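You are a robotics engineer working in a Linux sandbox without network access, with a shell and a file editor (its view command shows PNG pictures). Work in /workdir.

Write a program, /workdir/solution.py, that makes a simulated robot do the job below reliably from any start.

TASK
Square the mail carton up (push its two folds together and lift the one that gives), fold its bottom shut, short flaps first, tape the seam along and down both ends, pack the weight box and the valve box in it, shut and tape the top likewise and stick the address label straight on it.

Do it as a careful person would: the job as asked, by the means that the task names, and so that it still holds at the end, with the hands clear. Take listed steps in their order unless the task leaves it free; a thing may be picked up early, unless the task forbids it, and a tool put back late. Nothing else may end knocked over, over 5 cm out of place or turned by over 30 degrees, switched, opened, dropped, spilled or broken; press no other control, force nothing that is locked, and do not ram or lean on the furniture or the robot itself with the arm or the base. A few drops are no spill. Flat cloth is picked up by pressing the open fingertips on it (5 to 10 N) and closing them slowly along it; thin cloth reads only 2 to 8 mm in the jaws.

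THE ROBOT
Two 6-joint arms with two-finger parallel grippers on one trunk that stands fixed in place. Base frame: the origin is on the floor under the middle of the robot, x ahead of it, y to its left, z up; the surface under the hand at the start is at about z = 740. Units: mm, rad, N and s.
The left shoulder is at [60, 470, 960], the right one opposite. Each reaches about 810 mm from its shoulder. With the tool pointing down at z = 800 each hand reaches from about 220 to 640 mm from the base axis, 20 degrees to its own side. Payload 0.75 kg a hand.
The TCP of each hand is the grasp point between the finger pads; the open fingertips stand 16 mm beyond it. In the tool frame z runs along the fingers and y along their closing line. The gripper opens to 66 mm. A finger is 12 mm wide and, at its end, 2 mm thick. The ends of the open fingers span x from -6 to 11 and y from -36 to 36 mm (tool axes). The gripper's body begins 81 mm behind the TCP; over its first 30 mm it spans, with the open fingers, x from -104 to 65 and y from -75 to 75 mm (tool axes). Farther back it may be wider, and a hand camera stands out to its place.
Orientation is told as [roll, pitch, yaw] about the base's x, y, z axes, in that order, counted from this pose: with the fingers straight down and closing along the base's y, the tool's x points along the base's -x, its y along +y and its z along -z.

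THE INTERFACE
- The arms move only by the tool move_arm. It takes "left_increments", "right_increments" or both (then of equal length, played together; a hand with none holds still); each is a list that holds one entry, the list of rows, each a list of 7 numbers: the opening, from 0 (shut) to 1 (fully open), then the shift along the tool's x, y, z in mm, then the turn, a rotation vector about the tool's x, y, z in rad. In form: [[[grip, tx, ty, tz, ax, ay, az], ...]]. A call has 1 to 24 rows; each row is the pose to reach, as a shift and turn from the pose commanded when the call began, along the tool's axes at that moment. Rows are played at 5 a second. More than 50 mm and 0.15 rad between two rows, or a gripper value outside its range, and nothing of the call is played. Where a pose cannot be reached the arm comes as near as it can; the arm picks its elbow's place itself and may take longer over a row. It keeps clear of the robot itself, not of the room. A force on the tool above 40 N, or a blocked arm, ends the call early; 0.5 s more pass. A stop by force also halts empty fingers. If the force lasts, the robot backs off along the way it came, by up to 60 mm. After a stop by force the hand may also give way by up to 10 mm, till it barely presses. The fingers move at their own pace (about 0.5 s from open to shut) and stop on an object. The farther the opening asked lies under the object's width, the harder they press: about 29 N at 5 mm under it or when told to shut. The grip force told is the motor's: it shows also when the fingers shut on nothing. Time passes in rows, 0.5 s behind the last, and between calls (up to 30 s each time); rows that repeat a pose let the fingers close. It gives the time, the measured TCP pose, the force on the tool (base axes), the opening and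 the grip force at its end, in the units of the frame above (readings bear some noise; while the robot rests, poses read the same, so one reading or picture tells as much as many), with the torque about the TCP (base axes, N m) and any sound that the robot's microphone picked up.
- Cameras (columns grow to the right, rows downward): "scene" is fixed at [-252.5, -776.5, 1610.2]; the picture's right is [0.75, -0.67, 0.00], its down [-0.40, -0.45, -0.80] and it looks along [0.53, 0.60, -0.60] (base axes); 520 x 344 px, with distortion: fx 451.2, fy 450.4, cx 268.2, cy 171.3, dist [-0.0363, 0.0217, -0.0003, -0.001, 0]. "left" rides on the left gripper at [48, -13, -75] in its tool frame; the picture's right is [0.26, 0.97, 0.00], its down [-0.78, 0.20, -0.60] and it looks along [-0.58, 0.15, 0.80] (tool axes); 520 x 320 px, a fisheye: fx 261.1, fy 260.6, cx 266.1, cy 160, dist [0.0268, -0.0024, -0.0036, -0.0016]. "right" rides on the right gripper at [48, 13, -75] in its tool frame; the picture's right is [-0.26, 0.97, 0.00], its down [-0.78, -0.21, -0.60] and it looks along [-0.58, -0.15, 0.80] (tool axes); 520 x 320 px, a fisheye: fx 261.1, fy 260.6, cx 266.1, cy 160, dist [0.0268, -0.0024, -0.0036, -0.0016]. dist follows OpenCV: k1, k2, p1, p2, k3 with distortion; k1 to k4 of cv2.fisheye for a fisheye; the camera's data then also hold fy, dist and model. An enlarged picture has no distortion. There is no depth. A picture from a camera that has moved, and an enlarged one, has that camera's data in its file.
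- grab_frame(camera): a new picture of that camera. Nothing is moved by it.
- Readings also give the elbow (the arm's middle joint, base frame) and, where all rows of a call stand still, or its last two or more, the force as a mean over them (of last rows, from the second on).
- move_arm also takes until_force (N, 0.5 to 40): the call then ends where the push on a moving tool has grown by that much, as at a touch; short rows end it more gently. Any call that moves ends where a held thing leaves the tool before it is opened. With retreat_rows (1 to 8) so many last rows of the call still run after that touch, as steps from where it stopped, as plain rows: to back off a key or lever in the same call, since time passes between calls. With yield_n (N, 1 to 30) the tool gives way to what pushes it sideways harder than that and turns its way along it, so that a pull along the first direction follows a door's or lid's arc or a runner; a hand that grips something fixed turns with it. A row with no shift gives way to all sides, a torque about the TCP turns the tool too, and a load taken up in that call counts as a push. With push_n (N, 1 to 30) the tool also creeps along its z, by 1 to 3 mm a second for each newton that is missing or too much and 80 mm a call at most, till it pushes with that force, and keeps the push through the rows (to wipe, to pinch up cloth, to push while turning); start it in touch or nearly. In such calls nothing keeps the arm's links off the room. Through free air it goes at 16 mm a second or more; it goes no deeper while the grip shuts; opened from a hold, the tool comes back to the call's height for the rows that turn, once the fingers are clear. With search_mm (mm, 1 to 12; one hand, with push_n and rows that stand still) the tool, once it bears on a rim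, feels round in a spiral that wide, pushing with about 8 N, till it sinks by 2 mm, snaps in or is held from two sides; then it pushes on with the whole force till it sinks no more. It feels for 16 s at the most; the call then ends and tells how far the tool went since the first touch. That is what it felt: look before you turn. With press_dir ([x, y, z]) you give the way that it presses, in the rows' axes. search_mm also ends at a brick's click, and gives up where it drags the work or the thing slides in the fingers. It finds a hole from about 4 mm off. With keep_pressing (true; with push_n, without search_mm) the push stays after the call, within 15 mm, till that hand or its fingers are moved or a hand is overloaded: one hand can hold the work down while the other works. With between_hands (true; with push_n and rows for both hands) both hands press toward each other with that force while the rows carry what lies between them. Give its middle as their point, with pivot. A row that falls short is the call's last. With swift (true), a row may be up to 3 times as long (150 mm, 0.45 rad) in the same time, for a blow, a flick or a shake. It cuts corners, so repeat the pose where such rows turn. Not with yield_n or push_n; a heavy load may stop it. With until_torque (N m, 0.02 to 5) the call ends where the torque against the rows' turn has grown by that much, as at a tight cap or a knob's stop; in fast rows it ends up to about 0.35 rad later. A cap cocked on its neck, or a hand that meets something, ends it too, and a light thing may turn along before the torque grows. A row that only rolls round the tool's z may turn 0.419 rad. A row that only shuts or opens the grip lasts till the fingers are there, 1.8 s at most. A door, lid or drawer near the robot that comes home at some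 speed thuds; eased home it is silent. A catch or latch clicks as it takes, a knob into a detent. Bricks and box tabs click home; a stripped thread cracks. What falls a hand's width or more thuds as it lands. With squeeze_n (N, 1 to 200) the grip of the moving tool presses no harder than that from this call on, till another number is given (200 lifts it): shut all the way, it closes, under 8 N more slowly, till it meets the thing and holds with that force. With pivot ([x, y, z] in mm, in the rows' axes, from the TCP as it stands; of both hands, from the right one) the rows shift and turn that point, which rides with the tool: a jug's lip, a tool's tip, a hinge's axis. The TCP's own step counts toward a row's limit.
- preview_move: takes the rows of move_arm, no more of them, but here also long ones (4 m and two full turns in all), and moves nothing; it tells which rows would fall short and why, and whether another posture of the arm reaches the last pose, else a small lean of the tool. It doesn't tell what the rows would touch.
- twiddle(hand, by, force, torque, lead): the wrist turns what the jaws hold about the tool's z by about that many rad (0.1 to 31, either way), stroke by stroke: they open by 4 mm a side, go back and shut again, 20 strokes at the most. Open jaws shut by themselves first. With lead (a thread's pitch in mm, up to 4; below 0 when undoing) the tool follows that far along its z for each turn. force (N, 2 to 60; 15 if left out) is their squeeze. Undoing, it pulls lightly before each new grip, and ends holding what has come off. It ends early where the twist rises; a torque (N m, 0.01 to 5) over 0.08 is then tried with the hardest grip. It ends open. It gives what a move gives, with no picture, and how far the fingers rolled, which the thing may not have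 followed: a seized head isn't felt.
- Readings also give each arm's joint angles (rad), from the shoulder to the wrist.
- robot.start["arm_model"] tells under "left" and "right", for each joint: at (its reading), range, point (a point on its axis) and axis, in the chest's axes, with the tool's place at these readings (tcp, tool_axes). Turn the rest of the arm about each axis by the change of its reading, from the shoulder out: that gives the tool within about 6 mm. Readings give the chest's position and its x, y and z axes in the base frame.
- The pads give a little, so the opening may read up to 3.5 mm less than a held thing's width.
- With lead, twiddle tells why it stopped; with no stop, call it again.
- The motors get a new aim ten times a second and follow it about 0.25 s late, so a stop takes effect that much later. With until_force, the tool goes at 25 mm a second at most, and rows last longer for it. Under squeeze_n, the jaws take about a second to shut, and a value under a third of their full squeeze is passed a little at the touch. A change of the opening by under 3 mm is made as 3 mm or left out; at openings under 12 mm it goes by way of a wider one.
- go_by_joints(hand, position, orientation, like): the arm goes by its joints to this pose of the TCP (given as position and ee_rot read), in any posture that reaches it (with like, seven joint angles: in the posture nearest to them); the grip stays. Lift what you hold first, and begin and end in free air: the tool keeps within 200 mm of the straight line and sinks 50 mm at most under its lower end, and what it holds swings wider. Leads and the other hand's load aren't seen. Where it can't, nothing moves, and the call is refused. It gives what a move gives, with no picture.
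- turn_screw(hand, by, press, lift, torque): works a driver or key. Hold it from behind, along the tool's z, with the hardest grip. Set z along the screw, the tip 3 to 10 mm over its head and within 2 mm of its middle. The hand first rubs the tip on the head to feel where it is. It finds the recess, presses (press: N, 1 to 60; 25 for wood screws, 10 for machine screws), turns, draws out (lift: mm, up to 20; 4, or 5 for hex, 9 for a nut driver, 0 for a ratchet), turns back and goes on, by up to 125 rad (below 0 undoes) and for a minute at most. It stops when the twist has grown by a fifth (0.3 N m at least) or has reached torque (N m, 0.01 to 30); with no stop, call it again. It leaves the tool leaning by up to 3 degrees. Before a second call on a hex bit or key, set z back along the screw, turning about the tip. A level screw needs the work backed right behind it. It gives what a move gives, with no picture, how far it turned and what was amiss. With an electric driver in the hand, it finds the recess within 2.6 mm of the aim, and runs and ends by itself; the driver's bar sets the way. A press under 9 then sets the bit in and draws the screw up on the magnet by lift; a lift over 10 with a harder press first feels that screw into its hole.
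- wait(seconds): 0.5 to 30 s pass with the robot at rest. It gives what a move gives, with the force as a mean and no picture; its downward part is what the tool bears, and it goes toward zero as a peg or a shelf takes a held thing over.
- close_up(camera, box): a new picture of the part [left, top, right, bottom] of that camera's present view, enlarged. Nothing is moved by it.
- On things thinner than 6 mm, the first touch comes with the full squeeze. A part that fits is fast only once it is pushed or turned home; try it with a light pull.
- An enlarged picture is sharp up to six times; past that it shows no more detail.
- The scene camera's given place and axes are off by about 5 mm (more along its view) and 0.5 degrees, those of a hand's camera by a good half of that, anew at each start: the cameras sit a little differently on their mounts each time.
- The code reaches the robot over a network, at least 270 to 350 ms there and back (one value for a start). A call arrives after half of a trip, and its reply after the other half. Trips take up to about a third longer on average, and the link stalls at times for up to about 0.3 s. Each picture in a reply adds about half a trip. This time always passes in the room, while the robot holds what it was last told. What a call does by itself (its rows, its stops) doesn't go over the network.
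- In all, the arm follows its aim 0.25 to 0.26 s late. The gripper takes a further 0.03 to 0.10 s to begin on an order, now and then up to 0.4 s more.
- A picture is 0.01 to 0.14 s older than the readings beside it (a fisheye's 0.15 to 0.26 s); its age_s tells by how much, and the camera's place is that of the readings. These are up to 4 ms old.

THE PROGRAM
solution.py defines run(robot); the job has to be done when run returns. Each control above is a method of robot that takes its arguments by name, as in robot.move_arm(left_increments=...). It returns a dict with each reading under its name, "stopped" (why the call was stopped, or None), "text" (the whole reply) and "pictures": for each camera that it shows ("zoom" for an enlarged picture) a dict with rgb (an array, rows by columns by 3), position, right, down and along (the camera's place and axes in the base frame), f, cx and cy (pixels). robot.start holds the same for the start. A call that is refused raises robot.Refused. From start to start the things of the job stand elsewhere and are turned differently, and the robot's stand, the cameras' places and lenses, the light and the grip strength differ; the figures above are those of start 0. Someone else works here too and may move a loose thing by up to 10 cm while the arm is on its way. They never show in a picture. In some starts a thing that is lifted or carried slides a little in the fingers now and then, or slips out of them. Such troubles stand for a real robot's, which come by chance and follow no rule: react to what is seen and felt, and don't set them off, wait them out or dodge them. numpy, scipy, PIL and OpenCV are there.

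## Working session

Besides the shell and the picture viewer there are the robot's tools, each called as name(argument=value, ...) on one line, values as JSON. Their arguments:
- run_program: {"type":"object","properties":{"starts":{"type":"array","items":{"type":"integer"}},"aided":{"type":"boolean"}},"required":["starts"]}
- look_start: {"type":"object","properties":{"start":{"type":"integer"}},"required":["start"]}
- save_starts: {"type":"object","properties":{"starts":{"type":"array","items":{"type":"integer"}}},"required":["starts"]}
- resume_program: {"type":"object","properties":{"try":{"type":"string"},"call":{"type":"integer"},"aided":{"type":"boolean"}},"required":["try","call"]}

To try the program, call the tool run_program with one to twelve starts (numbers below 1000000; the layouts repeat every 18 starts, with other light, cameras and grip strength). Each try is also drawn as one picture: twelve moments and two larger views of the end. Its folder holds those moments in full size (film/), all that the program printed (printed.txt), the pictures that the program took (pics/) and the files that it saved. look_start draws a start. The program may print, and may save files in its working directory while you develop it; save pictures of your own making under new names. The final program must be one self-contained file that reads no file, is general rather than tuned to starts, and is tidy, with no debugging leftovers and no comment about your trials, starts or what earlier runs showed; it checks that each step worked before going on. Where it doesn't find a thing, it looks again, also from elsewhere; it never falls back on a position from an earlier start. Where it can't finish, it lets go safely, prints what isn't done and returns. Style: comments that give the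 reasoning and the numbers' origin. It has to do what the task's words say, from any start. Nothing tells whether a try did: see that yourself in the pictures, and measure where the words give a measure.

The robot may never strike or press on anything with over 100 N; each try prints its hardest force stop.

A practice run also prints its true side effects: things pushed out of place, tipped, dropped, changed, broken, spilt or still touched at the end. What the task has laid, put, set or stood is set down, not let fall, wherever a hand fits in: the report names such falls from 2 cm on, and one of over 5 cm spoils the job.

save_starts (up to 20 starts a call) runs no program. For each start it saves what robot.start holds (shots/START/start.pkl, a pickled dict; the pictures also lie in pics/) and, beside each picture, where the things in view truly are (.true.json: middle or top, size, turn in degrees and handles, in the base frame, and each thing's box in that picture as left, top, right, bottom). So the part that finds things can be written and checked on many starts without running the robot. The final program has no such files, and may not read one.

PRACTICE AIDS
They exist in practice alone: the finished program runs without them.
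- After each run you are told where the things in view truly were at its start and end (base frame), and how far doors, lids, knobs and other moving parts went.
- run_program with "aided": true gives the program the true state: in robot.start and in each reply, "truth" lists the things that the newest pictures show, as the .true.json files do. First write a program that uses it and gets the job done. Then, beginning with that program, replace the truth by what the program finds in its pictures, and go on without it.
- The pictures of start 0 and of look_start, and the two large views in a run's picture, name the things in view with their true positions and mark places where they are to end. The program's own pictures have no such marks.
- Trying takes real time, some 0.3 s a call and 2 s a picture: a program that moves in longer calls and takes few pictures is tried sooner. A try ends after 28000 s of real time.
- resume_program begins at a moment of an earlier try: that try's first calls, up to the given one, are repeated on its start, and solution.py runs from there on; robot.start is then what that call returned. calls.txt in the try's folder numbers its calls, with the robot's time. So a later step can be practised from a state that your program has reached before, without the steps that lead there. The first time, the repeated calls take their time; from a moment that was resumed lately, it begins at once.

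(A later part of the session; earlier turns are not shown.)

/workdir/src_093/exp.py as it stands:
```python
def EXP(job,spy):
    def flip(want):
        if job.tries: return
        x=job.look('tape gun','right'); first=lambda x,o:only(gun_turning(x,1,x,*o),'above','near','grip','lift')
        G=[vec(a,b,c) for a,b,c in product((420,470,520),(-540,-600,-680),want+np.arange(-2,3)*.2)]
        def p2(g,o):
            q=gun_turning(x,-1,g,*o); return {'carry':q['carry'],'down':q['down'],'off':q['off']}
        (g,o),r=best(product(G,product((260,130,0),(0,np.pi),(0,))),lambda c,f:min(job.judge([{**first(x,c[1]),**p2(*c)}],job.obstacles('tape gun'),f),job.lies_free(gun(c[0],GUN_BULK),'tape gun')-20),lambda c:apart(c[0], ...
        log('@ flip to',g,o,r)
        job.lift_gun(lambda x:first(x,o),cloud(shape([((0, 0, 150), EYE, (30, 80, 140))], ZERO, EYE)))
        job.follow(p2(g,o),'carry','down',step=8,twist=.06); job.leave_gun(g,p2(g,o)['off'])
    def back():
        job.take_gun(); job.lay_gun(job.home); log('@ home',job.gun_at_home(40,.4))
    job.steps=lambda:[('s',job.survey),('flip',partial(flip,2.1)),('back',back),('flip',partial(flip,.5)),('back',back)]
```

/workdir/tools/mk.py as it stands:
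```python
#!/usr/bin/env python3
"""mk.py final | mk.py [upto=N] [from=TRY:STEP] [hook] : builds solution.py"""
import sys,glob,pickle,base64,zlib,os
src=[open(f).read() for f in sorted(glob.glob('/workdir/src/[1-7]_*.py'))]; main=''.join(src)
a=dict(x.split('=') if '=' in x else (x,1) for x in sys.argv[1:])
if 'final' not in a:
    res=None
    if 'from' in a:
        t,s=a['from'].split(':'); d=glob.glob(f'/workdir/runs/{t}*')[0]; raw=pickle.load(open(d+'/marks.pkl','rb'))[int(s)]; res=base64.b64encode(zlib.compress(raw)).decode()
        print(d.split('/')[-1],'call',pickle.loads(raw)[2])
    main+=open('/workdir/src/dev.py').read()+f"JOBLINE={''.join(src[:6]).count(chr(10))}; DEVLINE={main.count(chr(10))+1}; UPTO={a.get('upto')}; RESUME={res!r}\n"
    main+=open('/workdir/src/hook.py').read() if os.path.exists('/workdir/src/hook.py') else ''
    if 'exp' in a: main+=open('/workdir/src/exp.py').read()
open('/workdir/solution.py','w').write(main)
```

```bash
cd /workdir; sed -n 2160,2344p solution.py
```

```text
    def return_gun(self):
        if not self.gun_at_home(25, 0.25):
            bulk, x = gun(self.home, GUN_BULK), self.look('carton', *SIDE)
            laying, others = gun_lifting(self.home, self.gun_skew(self.home)), self.obstacles('carton', 'tape gun')

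            def room(goal, floor):
                body = solid(self.model('carton')(np.r_[goal, x[3:]]), goal[2])
                value = min(AMPLE, distance(cloud(bulk), body) - 10)
                for path, obstacles in ((laying, body), (turning(x, goal, (1, 1)), others)):
                    value = min(value, self.judge([path], obstacles, floor)) if value > floor else value
                return value

            if room(x[:3], 0) < 5:
                goal = best(STATIONS, room)[0]
                self.handle(lambda x: turning(x, goal, (1, 1)), goal, UPRIGHT)
                self.rest('left')
            self.take_gun()
            self.lay_gun(self.home)
            check(self.gun_at_home(40, 0.4), 'the tape gun is out of place')

    # ------------------------------------------------------------------------ the label

    def label_room(self, carton, across, skew, floor):
        return self.judge([labelling(carton, across, skew)], self.obstacles('carton'), floor)

    def take_label(self, carton):
        """Peels the label off with the hand turned so that it also reaches one of the flaps."""
        self.rest('right')
        x = self.look('label', 'left')

        def room(option, floor):
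            return min(self.judge([peeling(x, option[1])], self.obstacles('label'), floor),
                       self.label_room(carton, *option, floor))

        self.skew = best(product(LABEL_PLACES, np.arange(-6, 7) * 0.1), room, lambda o: 15 * abs(o[1]))[0][1]
        path = peeling(x, self.skew, PINCH + (0, -3, 2, -5, 4)[self.tries])
        self.approach(path)
        self.glance('label', 'left')
        self.follow(path, 'near', step=15)
        self.settle('left')
        self.mark('left')
        self.follow(path, 'grip', step=5, hold=3)
        self.move({'left': self.left.aim._replace(grip=0)}, hold=4, squeeze_n=200)
        self.follow(path, 'peel', step=8)
        self.arrived(8, "the fingers have caught the feeder's lip", 'left')
        self.trail = {}
        self.loads['left'] = Load('label', cloud(label_held(vec(self.skew, 0, 0, 0.25, 0.25))), self.left.aim)
        self.follow(path, 'lift', step=8)

    def label_in_hand(self):
        """The hand's skew on the label and its shift along and across it, as the right camera sees them."""
        self.outlook('right', self.left.point(), 260)
        self.glance('carton', 'right')
        views = [self.views[0], self.close_up(self.left.point(), 120)]
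        found = max((fit(views, lambda x: [moved(label_held(x), self.left.p, self.left.R)],
                         vec(self.skew + turned, 0, 0, 0.25, 0.25), vec(0.3, 8, 8, 0.25, 0.25))
                     for turned in (0, -0.4, 0.4)), key=lambda f: f.points)
        if found.points < 50:
            with suppress(Trouble):       # if it is still on the feeder, the pinch has missed
                self.glance('label')
                self.let_go('left')
            raise Trouble('the label is not to be seen in the hand')
        return found.x[:3]

    def stick_label(self):
        if 'left' in self.loads:
            carton = Place(self.look('carton', 'right', stay=('left',)), UPRIGHT)
        else:
            carton = Place(self.within_reach(), UPRIGHT)
            self.take_label(carton)
        across = best(LABEL_PLACES, lambda across, floor: self.label_room(carton, across, self.skew, floor))[0]
        self.approach(labelling(carton, across, self.skew), 'left')
        self.settle('left')
        path = labelling(carton, across, *self.label_in_hand())
        self.follow(path, 'above', 'lay', step=5)
        self.approach(path, 'right')
        self.follow(path, 'press', step=10)
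        self.follow(path, 'half', step=6)
        self.follow(path, 'open', hold=2)
        self.let_go('left')
        self.follow(path, 'out', 'dab', step=7)
        self.follow(path, 'off')

    def check_label(self):
        x = self.look('carton', *SIDE)
        guesses = [vec(*Place(x, 0).at(across, 0, 0)[:2], x[2] + np.pi / 2) for across in LABEL_PLACES]
        found = find(self.views, partial(label, z=UPRIGHT + FACE + 2), guesses, ANYWHERE)
        check(sure(found) and np.linalg.norm(found.x[:2] - x[:2]) < 65, 'the label is not on the carton')
        check(abs(shortest(found.x[2] - guesses[0][2])) < 0.1, 'the label is askew')

    # ------------------------------------------------------------------------ the whole

    def steps(self):
        return [('find the things', self.survey),
                ('put the boxes aside', self.clear_boxes),
                ('lay the carton out', self.lay_out),
                ('square the carton up', self.square_up),
                ('stand it on end', self.stand_up),
                ('fold the short bottom flaps', partial(self.fold_short, 'bottom')),
                ('shut and tape the bottom', partial(self.seal, 'bottom')),
                ('turn it upright', self.turn_over),
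                ('spread the top flaps', self.spread),
                *[('pack the ' + name, partial(self.pack, name)) for name in BOXES],
                ('fold the short top flaps', partial(self.fold_short, 'top')),
                ('shut and tape the top', partial(self.seal, 'top')),
                ('stick the label on', self.stick_label),
                ('put the tape gun back', self.return_gun),
                ('see that the label sits straight', self.check_label),
                ('take the hands away', self.rest)]

    def back_out(self, name):
        """Takes a hand back along its fingers, and up, until it is clear."""
        arm = self.arms[name]
        aims = [Aim(arm.p + far * unit(up * UP - arm.R[:, 2]), arm.R, arm.grip)
                for far, up in product((10, 50, 110, 190), (0.4, 1.5))]
        obstacles, load = self.obstacles(), self.loads[name].points if name in self.loads else None
        aim, room = best(aims, lambda aim, floor: self.rehearse(name, [aim], obstacles, load, floor)[0],
                         lambda aim: np.linalg.norm(aim.p - arm.p) / 30)
        self.move({name: aim}, step=12)

    def put_back(self, name):
        """Lays what a hand holds where it was taken from."""
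        load = self.loads[name]
        if load.name == 'tape gun':
            return self.lay_gun(self.x['tape gun'])
        self.travel(name, load.taken._replace(p=load.taken.p + 60 * UP))
        self.move({name: load.taken}, step=5)
        self.let_go(name)
        self.move({name: load.taken._replace(grip=0.4 if load.name == 'label' else 1)}, hold=2)
        self.back_out(name)

    def notice_slips(self):
        """What the jaws no longer hold lies below the hand."""
        for name, load in list(self.loads.items()):
            arm = self.arms[name]
            if arm.gap < {'label': -1, 'tape gun': 15}.get(load.name, 42):
                self.place(load.name, np.r_[arm.point(load.points.mean(0))[:2], self.x[load.name][2]])
                self.trail = {}
                self.let_go(name)

    def recover(self, keep):
        """Puts down what is held, except the thing to `keep`, and brings both hands to rest.

        Each part of that is tried even if the one before fails.
        """
        going_on = suppress(Exception)
        self.notice_slips()
        with going_on:
            self.retrace()
        for name in ('right', 'left'):
            if name in self.loads and self.arms[name].grip > 0:
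                self.let_go(name)
            with going_on:
                self.back_out(name)
        self.notice_slips()
        for name in [name for name, load in self.loads.items() if load.name != keep]:
            with going_on:
                self.put_back(name)
        self.notice_slips()
        for name in set(self.x) - {*self.packed, *(load.name for load in self.loads.values())}:
            self.place(name, self.x[name])
        with going_on:
            self.rest()

    def attempt(self, step):
        """Whether the step succeeded in one of its tries."""
        for self.tries in range(TRIES):
            try:
                check(all(load.name == 'label' for load in self.loads.values()), 'a hand is not free')
                step()
                return True
            except Exception as trouble:      # whatever it is, the hands must not be left where they are
                print(f'Trouble: {trouble}.')
                self.recover(keep='label' if self.tries < TRIES - 1 else None)
        return False


def run(robot):
    job = Job(robot)
    steps = job.steps()
    for done, (_, step) in enumerate(steps):
        if not job.attempt(step):
            print('Not done:', ', '.join(name for name, _ in steps[done:]) + '.')
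            return
```

```bash
cd /workdir; cat src/dev.py; cat src/hook.py; cat src/exp.py; cat tools/roll3.py | head -60; cat tools/lg.sh tools/l2.sh tools/dd.sh
```

```text
# ======================================================================= development harness
import pickle, base64, traceback, json, zlib, sys, time
np.set_printoptions(precision=1, suppress=True, linewidth=200)
D = np.degrees
def log(*a):
    with open('log.txt', 'a') as f: print(*a, file=f)
def kpose(new):
    P=[];Q=[]
    for k,t in new.items():
        w=k.split()
        if k=='mail carton': P.append(vec(0,0,-86.75)); Q.append(t['centre'])
        elif w[:2]==['mail','carton'] and w[2]!='inside':
            p={'left':vec(0,121.75,0),'right':vec(0,-121.75,0),'front':vec(0,0,-86.75),'back':vec(0,0,86.75)}[w[2]]
            if w[3]=='wall': P.append(p); Q.append(t['centre'])
            else: P.append(p+vec((47 if p[1] else 51)*(1 if w[3]=='top' else -1),0,0)); Q.append(t['pivot'])
    if 'mail carton' not in new or len(P)<3: return None
    P,Q=np.array(P),np.array(Q); R=Rotation.align_vectors(Q-Q.mean(0),P-P.mean(0))[0].as_matrix()
    return Q.mean(0)-R@P.mean(0),R
class Spy:
    def __init__(s, robot):
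        s.robot=robot; s.start=robot.start; s.Refused=robot.Refused; s.job=None; s.extra=None; s.n=0; s.truth={}; s.new={}; s.pics=[]; s.pending=None; s.clock=robot.start.get('clock',0); s.see(robot.start); s.lastct=''; s.t0=time.process_time()
    def see(s,r):
        if 'truth' in r: s.new={t['name']:t for t in r['truth']}; s.truth.update(s.new)
    def ct(s):
        n=s.new; o=[]
        if 'mail carton' in n:
            t=n['mail carton']; k=kpose(n); w=[x['now'] for m,x in n.items() if m.endswith('wall') and 'now' in x]
            if k and w and abs(w[0]-90)<15: o.append('K%s y%.0f t%s'%(k[0].round().astype(int),t['yaw']+90,t['tilt']))
            else: o.append(f"C{[int(x) for x in t['centre']]} y{t['yaw']+90:.0f} t{t['tilt']}")
        for k in sorted(n):
            if 'now' in n[k] and 'back wall' not in k and 'right wall' not in k: o.append(''.join(w[0] for w in k.split()[2:])[:2]+f"{n[k]['now']:.0f}")
        return ' '.join(o)
    def flush(s):
        if not s.pending: return
        name,where,r,hands=s.pending; s.pending=None; o=f"{s.n:3d} {s.clock:5.0f} {where}"
        for h in hands:
            a=s.job.arms[h]; o+=f" {h[0]}{a.p.round().astype(int)} e{(a.p-a.aim.p).round().astype(int)} F{np.round(r[h+'_wrist_force']).astype(int)} g{a.gap}"
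            if np.linalg.norm(a.p-a.aim.p)>22 or np.abs(a.q-a.now).max()>.3: o+=f" FAR q{D(a.q).round().astype(int)} now{D(a.now).round().astype(int)} "+' '.join(l for l in r['text'].split('\n') if not l.startswith(('left_','right_','clock','chest','truth')))[:200]
        o+=''.join(' '+l for l in r.get('text','').split('\n') if 'heard' in l)
        if s.extra and 'right' in hands: o+=s.extra()
        if r.get('stopped'): o+=' STOPPED '+r['stopped'][:90]
        c=s.ct()
        if c!=s.lastct and c[:1] in ('K','C'): o+=' | '+c; s.lastct=c
        log(' '.join(o.split()).replace('[ ','['))
    def __getattr__(s,name):
        def call(**k):
            s.flush(); fr=[f for f in traceback.extract_stack() if f.filename==run.__code__.co_filename and JOBLINE<f.lineno<DEVLINE]
            r=getattr(s.robot,name)(**k); s.n+=1; s.see(r); s.clock=r.get('clock',s.clock)
            if name in ('grab_frame','close_up'):
                c=k['camera']; a=s.job.arms.get(c); pic=r['pictures']['zoom' if name=='close_up' else c]
                s.pics.append(dict(n=s.n,step=s.step,cam=c,pic={**pic,'rgb':cv2.imencode('.png',np.uint8(pic['rgb']))[1].tobytes()},reply={x:y for x,y in (r if 'left_position' in r else s.last).items() if x not in('pictures','text','truth')},truth=s.new,cal={h:m.cal.copy() for h,m in {**s.job.arms,'scene':s.job.stand}.items()}))
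            if 'left_position' in r: s.last=r
            s.pending=(name,(name[:4]+':'+k.get('camera','')+' ' if name!='move_arm' else '')+'/'.join(f'{f.name}:{f.lineno-JOBLINE}' for f in fr[-2:]),r,[h for h in SIDE if h+'_increments' in k])
            return r
        return call
def state(job):
    d={k:v for k,v in job.__dict__.items() if k not in ('robot','arms','left','right','stand','first') and not callable(v)}
    d['things']={k:tuple(v) for k,v in job.things.items()}; d['loads']={k:(*v[:2],tuple(v[2])) for k,v in job.loads.items()}; d['views']=[]
    return d,{h:dict(a.__dict__) for h,a in job.arms.items()},job.stand.cal
def run(robot):
    spy=Spy(robot); spy.step='init'; spy.last=robot.start; job=Job(spy); spy.job=job; skip=None; marks={}
    if RESUME:
        skip,(d,arms,cal),spy.n=pickle.loads(zlib.decompress(base64.b64decode(RESUME))); job.__dict__.update(d); job.stand.cal=cal; job.things={k:Shape(*v) for k,v in job.things.items()}; job.loads={k:Load(*v[:2],Aim(*v[2])) for k,v in job.loads.items()}
        for h,a in job.arms.items(): a.__dict__.update(arms[h])
        job.take(robot.start)
    spy.marks=marks
    if 'HOOK' in globals(): HOOK(job,spy)
    try:
        if skip is not None and skip>=50: spy.step='resumed'; skip-=49; AFTER(job,spy,skip-1)
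        for i,(name,step) in enumerate(job.steps()):
            if skip is not None and i<skip: continue
            spy.flush(); spy.step=name; spy.i=i
            try: marks[i]=pickle.dumps((i,state(job),spy.n))
            except Exception as e: log('NOMARK',e)
            if UPTO is not None and i>=UPTO: break
            log('=====',i,name,'cpu %.0f'%(time.process_time()-spy.t0))
            if not job.attempt(step): log('===== FAILED'); break
        spy.flush(); log('===== END')
    except Exception:
        spy.flush(); log('===== FAILED',''.join(traceback.format_exc().splitlines(True)[-5:]))
    pickle.dump(marks,open('marks.pkl','wb')); pickle.dump(spy.pics,open('views.pkl','wb')); json.dump(spy.truth,open('truth.json','w'))

def tdiff(spy,job,name,x):
    t=spy.new.get({'carton':'mail carton','label':'address label','tape gun':'red tape gun'}.get(name,name))
    if not t: return 'unseen'
    if name=='carton' and job.height:
        k=kpose(spy.new)
        if not k: return 'nok'
        y=k[1][:,1]; return 'err %s'%np.r_[x[:2]-k[0][:2],D(shortest(x[2]-np.arctan2(-y[0],y[1])))]
    return 'err %s'%np.r_[x[:2]-t['centre'][:2],D(shortest(x[2]-np.radians(t['yaw']+90*(name in('carton','label')))))]
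def HOOK(job,spy):
    global find,fit
    find0,fit0=find,fit; last=[None]
    def find(*a): last[0]=find0(*a); return last[0]
    def fit(*a,**k): last[0]=fit0(*a,**k); return last[0]
    def wrap(n,after):
        f=getattr(job,n)
        def g(*a,**k):
            r=None
            try: r=f(*a,**k); return r
            finally:
                spy.flush()
                try: after(r,*a,**k)
                except Exception as e: log('HOOKERR',n,repr(e))
        setattr(job,n,g)
    def looked(r,name,*h,**k):
        f=r
        if f: log(' '.join(f"@ look {name} {np.r_[f.x[:2],D(f.x[2:])].round().astype(int)} {tdiff(spy,job,name,f.x)} n{f.points} w{f.wrong:.2f} s{max(f.sigma[:2]):.1f} | {spy.ct() if name=='carton' else ''}".split()).replace('[ ','['))
    wrap('locate',looked)
    def held(r):
        t=spy.new.get('red tape gun'); a=job.right; f=last[0]
        o='' if not t else 'true c %s h %s'%(a.R.T@(t['centre']-a.p),a.R.T@(t['handles'][0]-a.p))
        og,ax=gun_in_hand(f.x); log('@ held',np.r_[D(f.x[0]),f.x[1:]],'n',f.points,'w%.2f'%f.wrong,'sig',np.r_[D(f.sigma[0]),f.sigma[1:]],'est c',og,'h',og+ax@vec(-88,-17.6,0),o)
    wrap('gun_held',held)
    wrap('calibrate',lambda r,v:log('@ cal',*[tdiff(spy,job,n,x) for n,x in job.x.items()]))
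    wrap('carry',lambda r,name,plan,goal,room:log('@ carry',name,plan.keywords,room))
    wrap('lies_inside',lambda r,n:log('@ inside',n,r))
    wrap('tape_lies',lambda r:log('@ tape lies',r))
    def inhand(r):
        f=last[0]; log('@ label held',r if r is None else np.r_[D(r[0]),r[1:]],'skew',D(job.skew))
    wrap('label_in_hand',inhand)
    wrap('check_label',lambda r:log('@ label',np.r_[last[0].x[:2],D(last[0].x[2])],'n',last[0].points,'true',spy.truth['address label']['centre'],spy.truth['address label']['yaw'],'carton',spy.truth['mail carton']['yaw']))
    rec=job.recover
    def recover(keep):
        spy.flush(); e=sys.exc_info(); log('@ TROUBLE',e[1],[f'{f.name}:{f.lineno-JOBLINE}' for f in traceback.extract_tb(e[2]) if f.lineno<DEVLINE][1:],'' if isinstance(e[1],Trouble) else 'Error '+repr(e[1])); rec(keep)
    job.recover=recover
    tape=job.tape
    def taped():
        spy.extra=roller
        try: tape()
        finally: spy.flush(); spy.extra=None
    def roller():
        t=spy.new.get('red tape gun'); k=kpose(spy.new)
        if not t or not k: return ''
        c,h=np.array(t['centre']),np.array(t['handles'][0]); G=Rotation.align_vectors([c-h,-job.right.R[:,1]],[vec(93,17.6,0),vec(0,1,0)],[100,1])[0].as_matrix()
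        y=k[1][:,1]; K=Place((*k[0][:2],shortest(np.arctan2(-y[0],y[1]))),k[0][2]); a=job.right; C=Place(job.x['carton'],job.height)
        return ' ROLL%s ax%s est%s'%(K.local(c+G@ROLLER).round().astype(int),D(K.R.T@G[:,2])[1:].round().astype(int),C.local(a.point(a.tip)).round().astype(int))
    job.tape=taped
    if 'EXP' in globals(): EXP(job,spy)
def AFTER(job,spy,i):
    job.tape(); job.lay_gun(job.x['tape gun']); job.look('carton',*SIDE)
def EXP(job,spy):
    global peeling
    c=spy.truth['weight box']['centre'][:2]
    T={(400,108):(-4,None,0),(445,105):(9,7,(432,-218,48)),(413,220):(0,7,(440,-230,-8)),(448,301):(0,13,(430,-215,47)),(376,64):(-4,None,0),(400,222):(6,11,(425,-215,0))}
    dp,at,g=T[min(T,key=lambda k:np.hypot(*np.subtract(k,c)))]
    p0=peeling
    peeling=lambda x,s,p=PINCH:p0(x,s,p+(dp if not job.tries else 0))
    def disturb():
        if job.tries: return
        x=job.look('carton',*SIDE); G=vec(*g[:2],np.radians(g[2])); G2=G+(0,0,.14*(G[2]>.52)); t=(int(job.height==UPRIGHT),)*2
        def plan(x,s):
            P=turning(G2,x,t,s); a=lambda l,*i:{h:[P[l][h][k] for k in i] for h in SIDE}
            return {'above':a('off',2),'near':a('off',1),'press':chained(a('off',0),P['down']),'lift':P['down'],'turn':chained(a('turn',0),P['lift']),'down':P['lift'],'off':chained(a('press',0),P['near'],P['above'])}
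        s,r=best(np.arange(-7,8)*.1,lambda s,f:job.judge([plan(x,s)],None,f),lambda s:20*abs(s),ample=8); log('@ disturb',s,r)
        job.handle(lambda x:plan(x,s),G,job.height)
    S=job.steps()
    if at: S.insert(at,('disturb',disturb))
    job.steps=lambda:S
"""roll3.py RUNS : wall presses: gap, true y/z, est y, sounds"""
import re,glob,sys
for d in sorted(glob.glob(f'/workdir/runs/{sys.argv[1]}_start*')):
    s=''
    for l in open(d+'/log.txt'):
        m=re.search(r'ROLL\[([^\]]*)\] ax\[([^\]]*)\] est\[([^\]]*)\]',l)
        if m and 'follow' in l:
            r,a,e=[[int(v) for v in g.split()] for g in m.groups()]
            h=l.split('heard:')[1].split('|')[0].split('ROLL')[0] if 'heard:' in l else ''
            g=float(re.findall(r' g([\d.]+)',l)[-1])
            if 128<abs(r[1])<146 and r[2]<52 and abs(e[1])<133: s+='%s%.1f,%d,%d,%d%s '%('|' if r[1]>0 and '|' not in s else '',g-21.8,abs(r[1])-136,abs(e[1])-136,r[2],''.join(w.strip()[0] for w in h.split(',')) if h else '')
        if l.startswith('@ tape lies'): s and print(d[-10:-8]+d[-2:],s); s=''
#!/bin/bash
# lg.sh RUN START FROMSTEP [TOSTEP] [cols]: log lines of steps, without picture calls and plain travel
f=$(ls -d /workdir/runs/$1_start$2)/log.txt
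awk -v a=$3 -v b=${4:-$3} '/^===== [0-9]/{on=($2>=a && $2<=b)} on' $f | grep -vE '^[0-9]+ [0-9]+ (grab|clos)' | sed -E 's/ g66\.[0-9]//g; s/attempt:[0-9]+\///; s/\/follow:[0-9]+//' | cut -c1-${5:-190}
#!/bin/bash
# l2.sh RUN START CALL1 CALL2 [cols]: compact log window
awk -v a=$3 -v b=$4 '/^[0-9]+ /{n=$1} n>=a && n<=b' /workdir/runs/$1_start$2/log.txt | grep -vE '^[0-9]+ [0-9]+ (grab|clos)' | sed -E 's/ g6[56]\.[0-9]//g; s/attempt:[0-9]+\///; s/\/follow:[0-9]+//; s/ (bb|bt|fb|ft|lb|lt|rb|rt)-?[01]\b//g; s/ FAR q[^|]*(STOPPED)/ \1/; s/ FAR q[^|]*//; s/stopped in row/row/' | cut -c1-${5:-170}
cd /workdir; bash tools/par.sh dry2.py 17 -- ${@:-0 1 2 3 4 5 6 7 8 9 10 11 12 13 14 15 16 17} > /tmp/dry.txt 2>&1
grep -o "^L *[0-9]*\|[a-z]:[a-zT ]*=[-0-9]*@[a-z_]*\|TROUBLE.*\|Error.*\|eye[^]]*\]\|gun\[[^]]*\]\|U>[^ ]*" /tmp/dry.txt | tr '\n' ' ' | sed 's/L /\nL/g' | tr -s ' '
```

```bash
cd /workdir; sed -n 1437,1642p solution.py
```

```text
class Looker(Planner):
    """Finds the things and keeps their poses in self.x."""

    def __init__(self, robot):
        super().__init__(robot)
        self.stand = Stand()
        self.first = {name: View(picture, self.arms.get(name, self.stand))
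                      for name, picture in robot.start['pictures'].items()}
        self.x = {}
        self.views = []           # those of the last look
        self.height = None        # of the carton's middle, once it stands
        self.gun_side = 1         # the side that the tape gun lies on
        self.tries = 0            # how often the present step has failed

    def view(self, camera):
        picture = self.take(self.robot.grab_frame(camera=camera))['pictures'][camera]
        return View(picture, self.arms.get(camera, self.stand))

    def close_up(self, point, radius):
        uv = self.first['scene'].pixels(point + radius * np.vstack([EYE, -EYE]))[0]
        size = vec(*self.first['scene'].hue.shape[1::-1])
        box = np.r_[np.clip(uv.min(0) - 12, 0, size - 60), np.clip(uv.max(0) + 12, 60, size)]
        return View(self.robot.close_up(camera='scene', box=[int(v) for v in box])['pictures']['zoom'], self.stand)

    def model(self, name):
        if name == 'carton':
            return partial(standing, height=self.height) if self.height else lying
        return partial(gun, side=self.gun_side) if name == 'tape gun' else SEEN[name]

    def place(self, name, x):
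        self.x[name] = x = vec(*x)
        if name == 'carton':
            self.things[name] = solid(self.model(name)(x), x[2])
        elif name == 'tape gun':
            self.things[name] = gun(x, GUN_BULK, self.gun_side)
        else:
            self.things[name] = box(name, x) if name in BOXES else feeder(x)

    def survey(self):
        for name in SIDE:
            self.swing(name, [REST[name]], 1)
        views = [self.view('scene')]
        for name, postures in SURVEY.items():
            for q in postures:
                self.swing(name, [vec(*q) + (0.06 * self.tries, 0, 0, 0, 0, 0)], 1)
                views.append(self.view(name))
            self.swing(name, [REST[name]], 1)
        self.calibrate(views + [self.view('scene')])

    def calibrate(self, views):
        """Fits the offsets of arms and cameras together with the things, and maps the table."""
        change = np.linalg.norm(cv2.GaussianBlur(views[0].hue - views[-1].hue, (0, 0), 1.5), axis=2)
        check(cv2.erode(np.uint8(change > 0.15), np.ones((3, 3))).sum() < 600, 'something moved during the survey')
        x = {}

        def together(start, gates):
            def model(v):
                self.left.cal, self.right.cal, self.stand.cal = np.split(v[:36], (15, 30))
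                return [SEEN[name](pose) for name, pose in zip(x, v[36:].reshape(-1, 3))]

            poses = np.concatenate(list(x.values()))
            spread = np.r_[Arm.SPREAD, Arm.SPREAD, Stand.SPREAD, np.tile(ANYWHERE, len(x))]
            found = fit(views, model, np.r_[np.zeros(36), poses], spread, np.r_[start, poses], gates)
            x.update(zip(list(x), found.x[36:].reshape(-1, 3)))
            check(found.points > 1500 and found.wrong < 0.06, 'the pictures of the table disagree')
            return found.x[:36]

        self.left.cal, self.right.cal, self.stand.cal = np.split(np.zeros(36), (15, 30))
        x['carton'] = search(views, flat, np.arange(-0.8, 1, 0.08), around(vec(420, -100), 300))
        offsets = together(np.zeros(36), (40, 30, 24, 16, 10, 6, 4, 3, 3))
        beside = (depth(footprint(flat(x['carton']), PLAN[0, 0], PLAN.shape[:2])) < -15) & (PLAN[..., 0] < 720)
        left = PLAN[..., 1] > x['carton'][1]
        half_turn = np.arange(-1.5, 1.6, 0.1)
        for name in ('weight box', 'valve box', 'label', 'tape gun'):
            start = search(views, SEEN[name], half_turn, beside & (~left if name == 'tape gun' else left))
            found = find(views, SEEN[name], [start], ANYWHERE)
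            check(sure(found), f'the {name} is not to be seen')
            x[name] = found.x
        together(offsets, (6, 4, 3, 3))
        for name, pose in x.items():
            self.place(name, np.r_[pose, 0.035] if name == 'carton' else pose)
        # The table is where two views show it or a known thing lies; behind that stands the easel.
        known = np.any([footprint(body, PLAN[0, 0], PLAN.shape[:2]) for body in self.things.values()], 0)
        seen = np.uint8((votes(views, 'table', TABLE) >= 2) | known)
        seen = filled(cv2.morphologyEx(seen, cv2.MORPH_CLOSE, np.ones((9, 9)), borderValue=0))
        self.table = depth(seen)
        self.tall = -depth(~seen & (PLAN[..., 0] > 560))

    def outlook(self, name, point, away, bearing=None):
        """Brings a hand's camera to look down at a point from `away` mm; each new try, from elsewhere."""
        arm, lens = self.arms[name], self.first[name]
        bearing = np.arctan2(*(point - arm.shoulder)[1::-1]) if bearing is None else bearing
        obstacles = self.obstacles(other=name)

        def aim(option):
            R = rz(bearing + option[0]) @ ry(-option[1]) @ DOWN
            return Aim(point - R @ (lens.origin + away * lens.axes[:, 2]), R, 1)

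        wanted = 0.5 * np.sin(2.1 * self.tries)
        option, room = best(product(np.arange(-5, 6) * 0.25, (-0.15, 0, 0.15, 0.3, 0.45, 0.6)),
                            lambda option, floor: self.rehearse(name, [aim(option)], obstacles, None, floor)[0],
                            lambda option: 4 * abs(option[0] - wanted) + 6 * abs(option[1]))
        if room > 5:
            self.travel(name, aim(option))

    def locate(self, name, hands, guesses=(), wider=0):
        """Fits a thing, about where it was, to new pictures from the hands and the scene camera."""
        x = self.x[name]
        point, radius = bounds(self.model(name)(x))
        self.views = [self.view(hand_name) for hand_name in hands] + [self.close_up(point, radius + 60 + wider)]
        spread = np.r_[ANYWHERE, (0.06, 0.1, 0.4, 0.4) if self.height else (0.4,)][:len(x)]
        found = find(self.views, self.model(name), [x, *guesses], spread, wider)
        if name == 'tape gun':    # if it has slipped from the hand, it may lie on either side
            other = find(self.views, partial(gun, side=-self.gun_side), [x], spread, wider)
            if sure(other) and merit(other) > 1.15 * merit(found):
                self.gun_side, found = -self.gun_side, other
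        return found

    def look(self, name, *hands, stay=()):
        """Finds a thing anew, from outlooks of some hands and from where others `stay`.

        If it is not there, they look farther afield, and then closely at the likeliest place.
        """
        for wider in (0, 250, 0):
            x = self.x[name]
            point, radius = bounds(self.model(name)(x))
            for hand_name in hands:
                self.outlook(hand_name, point, 200 + max(radius, 0.6 * wider))
            # Card springs back by more or less than expected, so several angles are tried.
            guesses = {3: [], 4: [np.r_[x[:3], a] for a in (0.035, 0.5, 1, 1.5)],
                       7: [np.r_[x[:5], a, a] for a in (-0.4, 0, 0.9, 1.55)]}[len(x)]
            found = self.locate(name, hands + stay, guesses, wider)
            if sure(found) or wider and found.points > 20 and found.wrong < 0.12:
                self.place(name, found.x)
                if not wider:
                    return self.x[name]
        raise Trouble(f'the {name} is not to be seen')

    def glance(self, name, *hands):
        """A last look from where the hands are, since someone may have moved the thing.

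        Such pictures may show little of it, so they count as far as they are sure: against 1.5 mm
        and 1 degree for what was known before.
        """
        x, found = self.x[name], self.locate(name, hands)
        change = found.x - x
        check(found.points > 25 and found.wrong < 0.4, f'the {name} is not to be seen')
        if (np.abs(change) - 3 * found.sigma > np.r_[10, 10, 0.1, [np.inf] * (len(x) - 3)]).any():
            self.place(name, found.x)
            raise Trouble(f'the {name} has moved')
        self.place(name, x + change / (1 + (found.sigma / np.r_[1.5, 1.5, [0.017] * (len(x) - 2)]) ** 2))
        return self.x[name]

    def lies_inside(self, name):
        """Whether a box's colour shows in the open carton. Its top covers 0.12 or more of the places tested."""
        carton = Place(self.x['carton'], TABLE + 60)
        self.outlook('right', carton.p, 300)
        view = self.view('right')
        places = np.array([carton.at(x, y, 0) for x, y in product(range(-70, 71, 10), range(-90, 91, 10))])
        return view.sample(view.mask[BOXES[name][0]], places).mean() > 0.04

    def tape_lies(self):
        """Whether the strip is unbroken along the seam and for 50 mm down each end wall."""
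        carton = Place(self.x['carton'], self.height)
        for name, side in SIDE.items():
            self.outlook(name, carton.at(0, side * END, FACE), 240, self.x['carton'][2] - side * np.pi / 2)
        carton = Place(self.look('carton', stay=tuple(SIDE)), self.height)
        seam = [carton.at(0, y, FACE) for y in np.arange(8 - END, END - 8)]
        walls = [tape_shade(view, [carton.at(0, side * END, FACE - z) for z in range(8, 53)], carton)
                 for view, side in zip(self.views, SIDE.values())]
        # On a wall, the other strip may leave but 4 mm of a gap to be seen.
        return (unbroken(np.fmin(*(tape_shade(view, seam, carton) for view in self.views[:2])), 8)
                and all(unbroken(shade, 2) for shade in walls))


def tape_shade(view, line, carton):
    """By how much the log ratio of blue to green on a line differs from that of the card beside it.

    Tape gives -0.16 or less. Where a hand hides the card, there is no number.
    """
    def ratio(*across):
        points = np.vstack([line + x * carton.R[:, 0] for x in across])
        blue, light = (view.sample(view.hue[..., k], points).reshape(len(across), -1) for k in (1, 2))
        return np.where((blue < -0.15) | (light > 0.53), blue, np.nan).mean(0)

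    return ratio(-14, -7, 0, 7, 14) - np.fmax(ratio(-44, -39, -34), ratio(34, 39, 44))


def unbroken(shade, gap):
    """Whether a line is mostly in view and has no pale stretch of `gap` mm."""
    seen = shade[np.isfinite(shade)]
    if len(seen) < 0.6 * len(shade):
        return False
    pale = seen > np.minimum(-0.08, 0.6 * median_filter(seen, 15))
    return np.convolve(pale, np.ones(gap)).max() < gap


# ---------------------------------------------------------------------------- the job

# Only along a narrow band does the left arm reach the flaps and the right one the far end wall.
BAND = vec(405, -205, np.radians(27))
HANDY = vec(400, -207, np.radians(22))        # where both wrists have the most play with the carton between them
STATIONS = [vec(x, y, np.radians(yaw)) for x, y, yaw in product(range(370, 451, 10), range(-235, -140, 7),
                                                                range(16, 35, 3))]
LABEL_PLACES = (-42, 42)      # the middles of the two flaps, across the carton
TRIES = 5         # of each step
```

```bash
cd /workdir; python3 tools/mk.py upto=7; python3 -m py_compile solution.py && echo ok
```

```text
ok
```

run_program(starts=[102], aided=true)

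```text
start 102: the program ran to its end; ended at 1856 s after 713 calls; force stops 0; side effects: none; picture: runs/096_start102/film.png
truly, at the start (base frame, mm): weight box middle [445.0, 105.0, 758.0], turned -110.0 degrees; mail carton inside top [419.0, -115.0, 828.0], turned -92.0 degrees; valve box middle [322.0, 81.0, 760.0], turned -76.0 degrees; address label middle [576.0, 208.0, 815.0], turned -75.0 degrees; mail carton left bottom flap middle [375.0, -79.0, 749.0], turned to 0.0 degrees (shut 90.0, open 0.0); mail carton front bottom flap middle [370.0, -114.0, 742.0], turned to 0.0 degrees (shut 90.0, open 0.0); mail carton back bottom flap middle [365.0, -284.0, 752.0], turned to 0.0 degrees (shut 90.0, open 0.0); mail carton left wall middle [465.0, -82.0, 749.0], turned to 2.0 degrees (shut 90.0, open 0.0); label feeder middle [602.0, 215.0, 777.0], turned -75.0 degrees; mail carton right bottom flap middle [367.0, -319.0, 745.0], turned to -0.0 degrees (shut 90.0, open 0.0); mail carton back wall middle [458.0, -286.0, 752.0], turned to 178.0 degrees (shut 90.0, open 0.0); mail carton left top flap middle [555.0, -84.0, 749.0], turned to 0.0 degrees (shut 90.0, open 0.0); mail carton right wall middle [457.0, -322.0, 745.0], turned to 2.0 degrees (shut 90.0, open 0.0); mail carton front top flap middle [557.0, -120.0, 742.0], turned to 0.0 degrees (shut 90.0, open 0.0)
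truly, at the end (base frame, mm): mail carton middle [333.0, -269.0, 876.0], turned -58.0 degrees; weight box middle [364.0, 339.0, 758.0], turned -180.0 degrees; mail carton inside top [407.0, -223.0, 921.0], turned -58.0 degrees; valve box middle [362.0, 474.0, 760.0], turned 0.0 degrees; address label middle [576.0, 208.0, 815.0], turned -75.0 degrees; mail carton right bottom flap middle [448.0, -289.0, 921.0], turned to 93.4 degrees (shut 90.0, open 0.0); mail carton right wall middle [471.0, -325.0, 876.0], turned to 90.8 degrees (shut 90.0, open 0.0); mail carton front bottom flap middle [363.0, -251.0, 953.0], turned to 53.5 degrees (shut 90.0, open 0.0); red tape gun middle [477.0, -585.0, 769.0], turned 18.0 degrees; mail carton right top flap middle [471.0, -325.0, 787.0], turned to 0.0 degrees (shut 90.0, open 0.0); mail carton front top flap middle [334.0, -268.0, 783.0], turned to 1.4 degrees (shut 90.0, open 0.0); mail carton back bottom flap middle [450.0, -193.0, 953.0], turned to 53.6 degrees (shut 90.0, open 0.0); mail carton left bottom flap middle [365.0, -155.0, 923.0], turned to 89.7 degrees (shut 90.0, open 0.0); label feeder middle [602.0, 215.0, 777.0], turned -75.0 degrees; mail carton back wall middle [479.0, -174.0, 876.0], turned to 89.2 degrees (shut 90.0, open 0.0)
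truly, parts that move: mail carton left bottom flap turns from 90 (shut) to 0 (open) degrees: 0 at the start, 0 to 147.4 on the way, 89.7 at the end; mail carton front bottom flap turns from 90 (shut) to 0 (open) degrees: 0 at the start, 0 to 90.5 on the way, 53.5 at the end; mail carton back bottom flap turns from 90 (shut) to 0 (open) degrees: 0 at the start, 0 to 90.6 on the way, 53.6 at the end; mail carton left wall turns from 90 (shut) to 0 (open) degrees: 2 at the start, 2 to 133.7 on the way, 90.8 at the end; mail carton right bottom flap turns from 90 (shut) to 0 (open) degrees: -0 at the start, -0 to 153.3 on the way, 93.4 at the end; mail carton back wall turns from 90 (shut) to 0 (open) degrees: 178 at the start, 46.3 to 178 on the way, 89.2 at the end; mail carton left top flap turns from 90 (shut) to 0 (open) degrees: 0 at the start, 0 to 0 on the way, -0 at the end; mail carton right wall turns from 90 (shut) to 0 (open) degrees: 2 at the start, 2 to 133.7 on the way, 90.8 at the end
Trouble: the tape did not take all along.
Trouble: an arm was stopped on its way.
Trouble: an arm was stopped on its way.
Trouble: an arm was stopped on its way.
Trouble: an arm was stopped on its way.
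```

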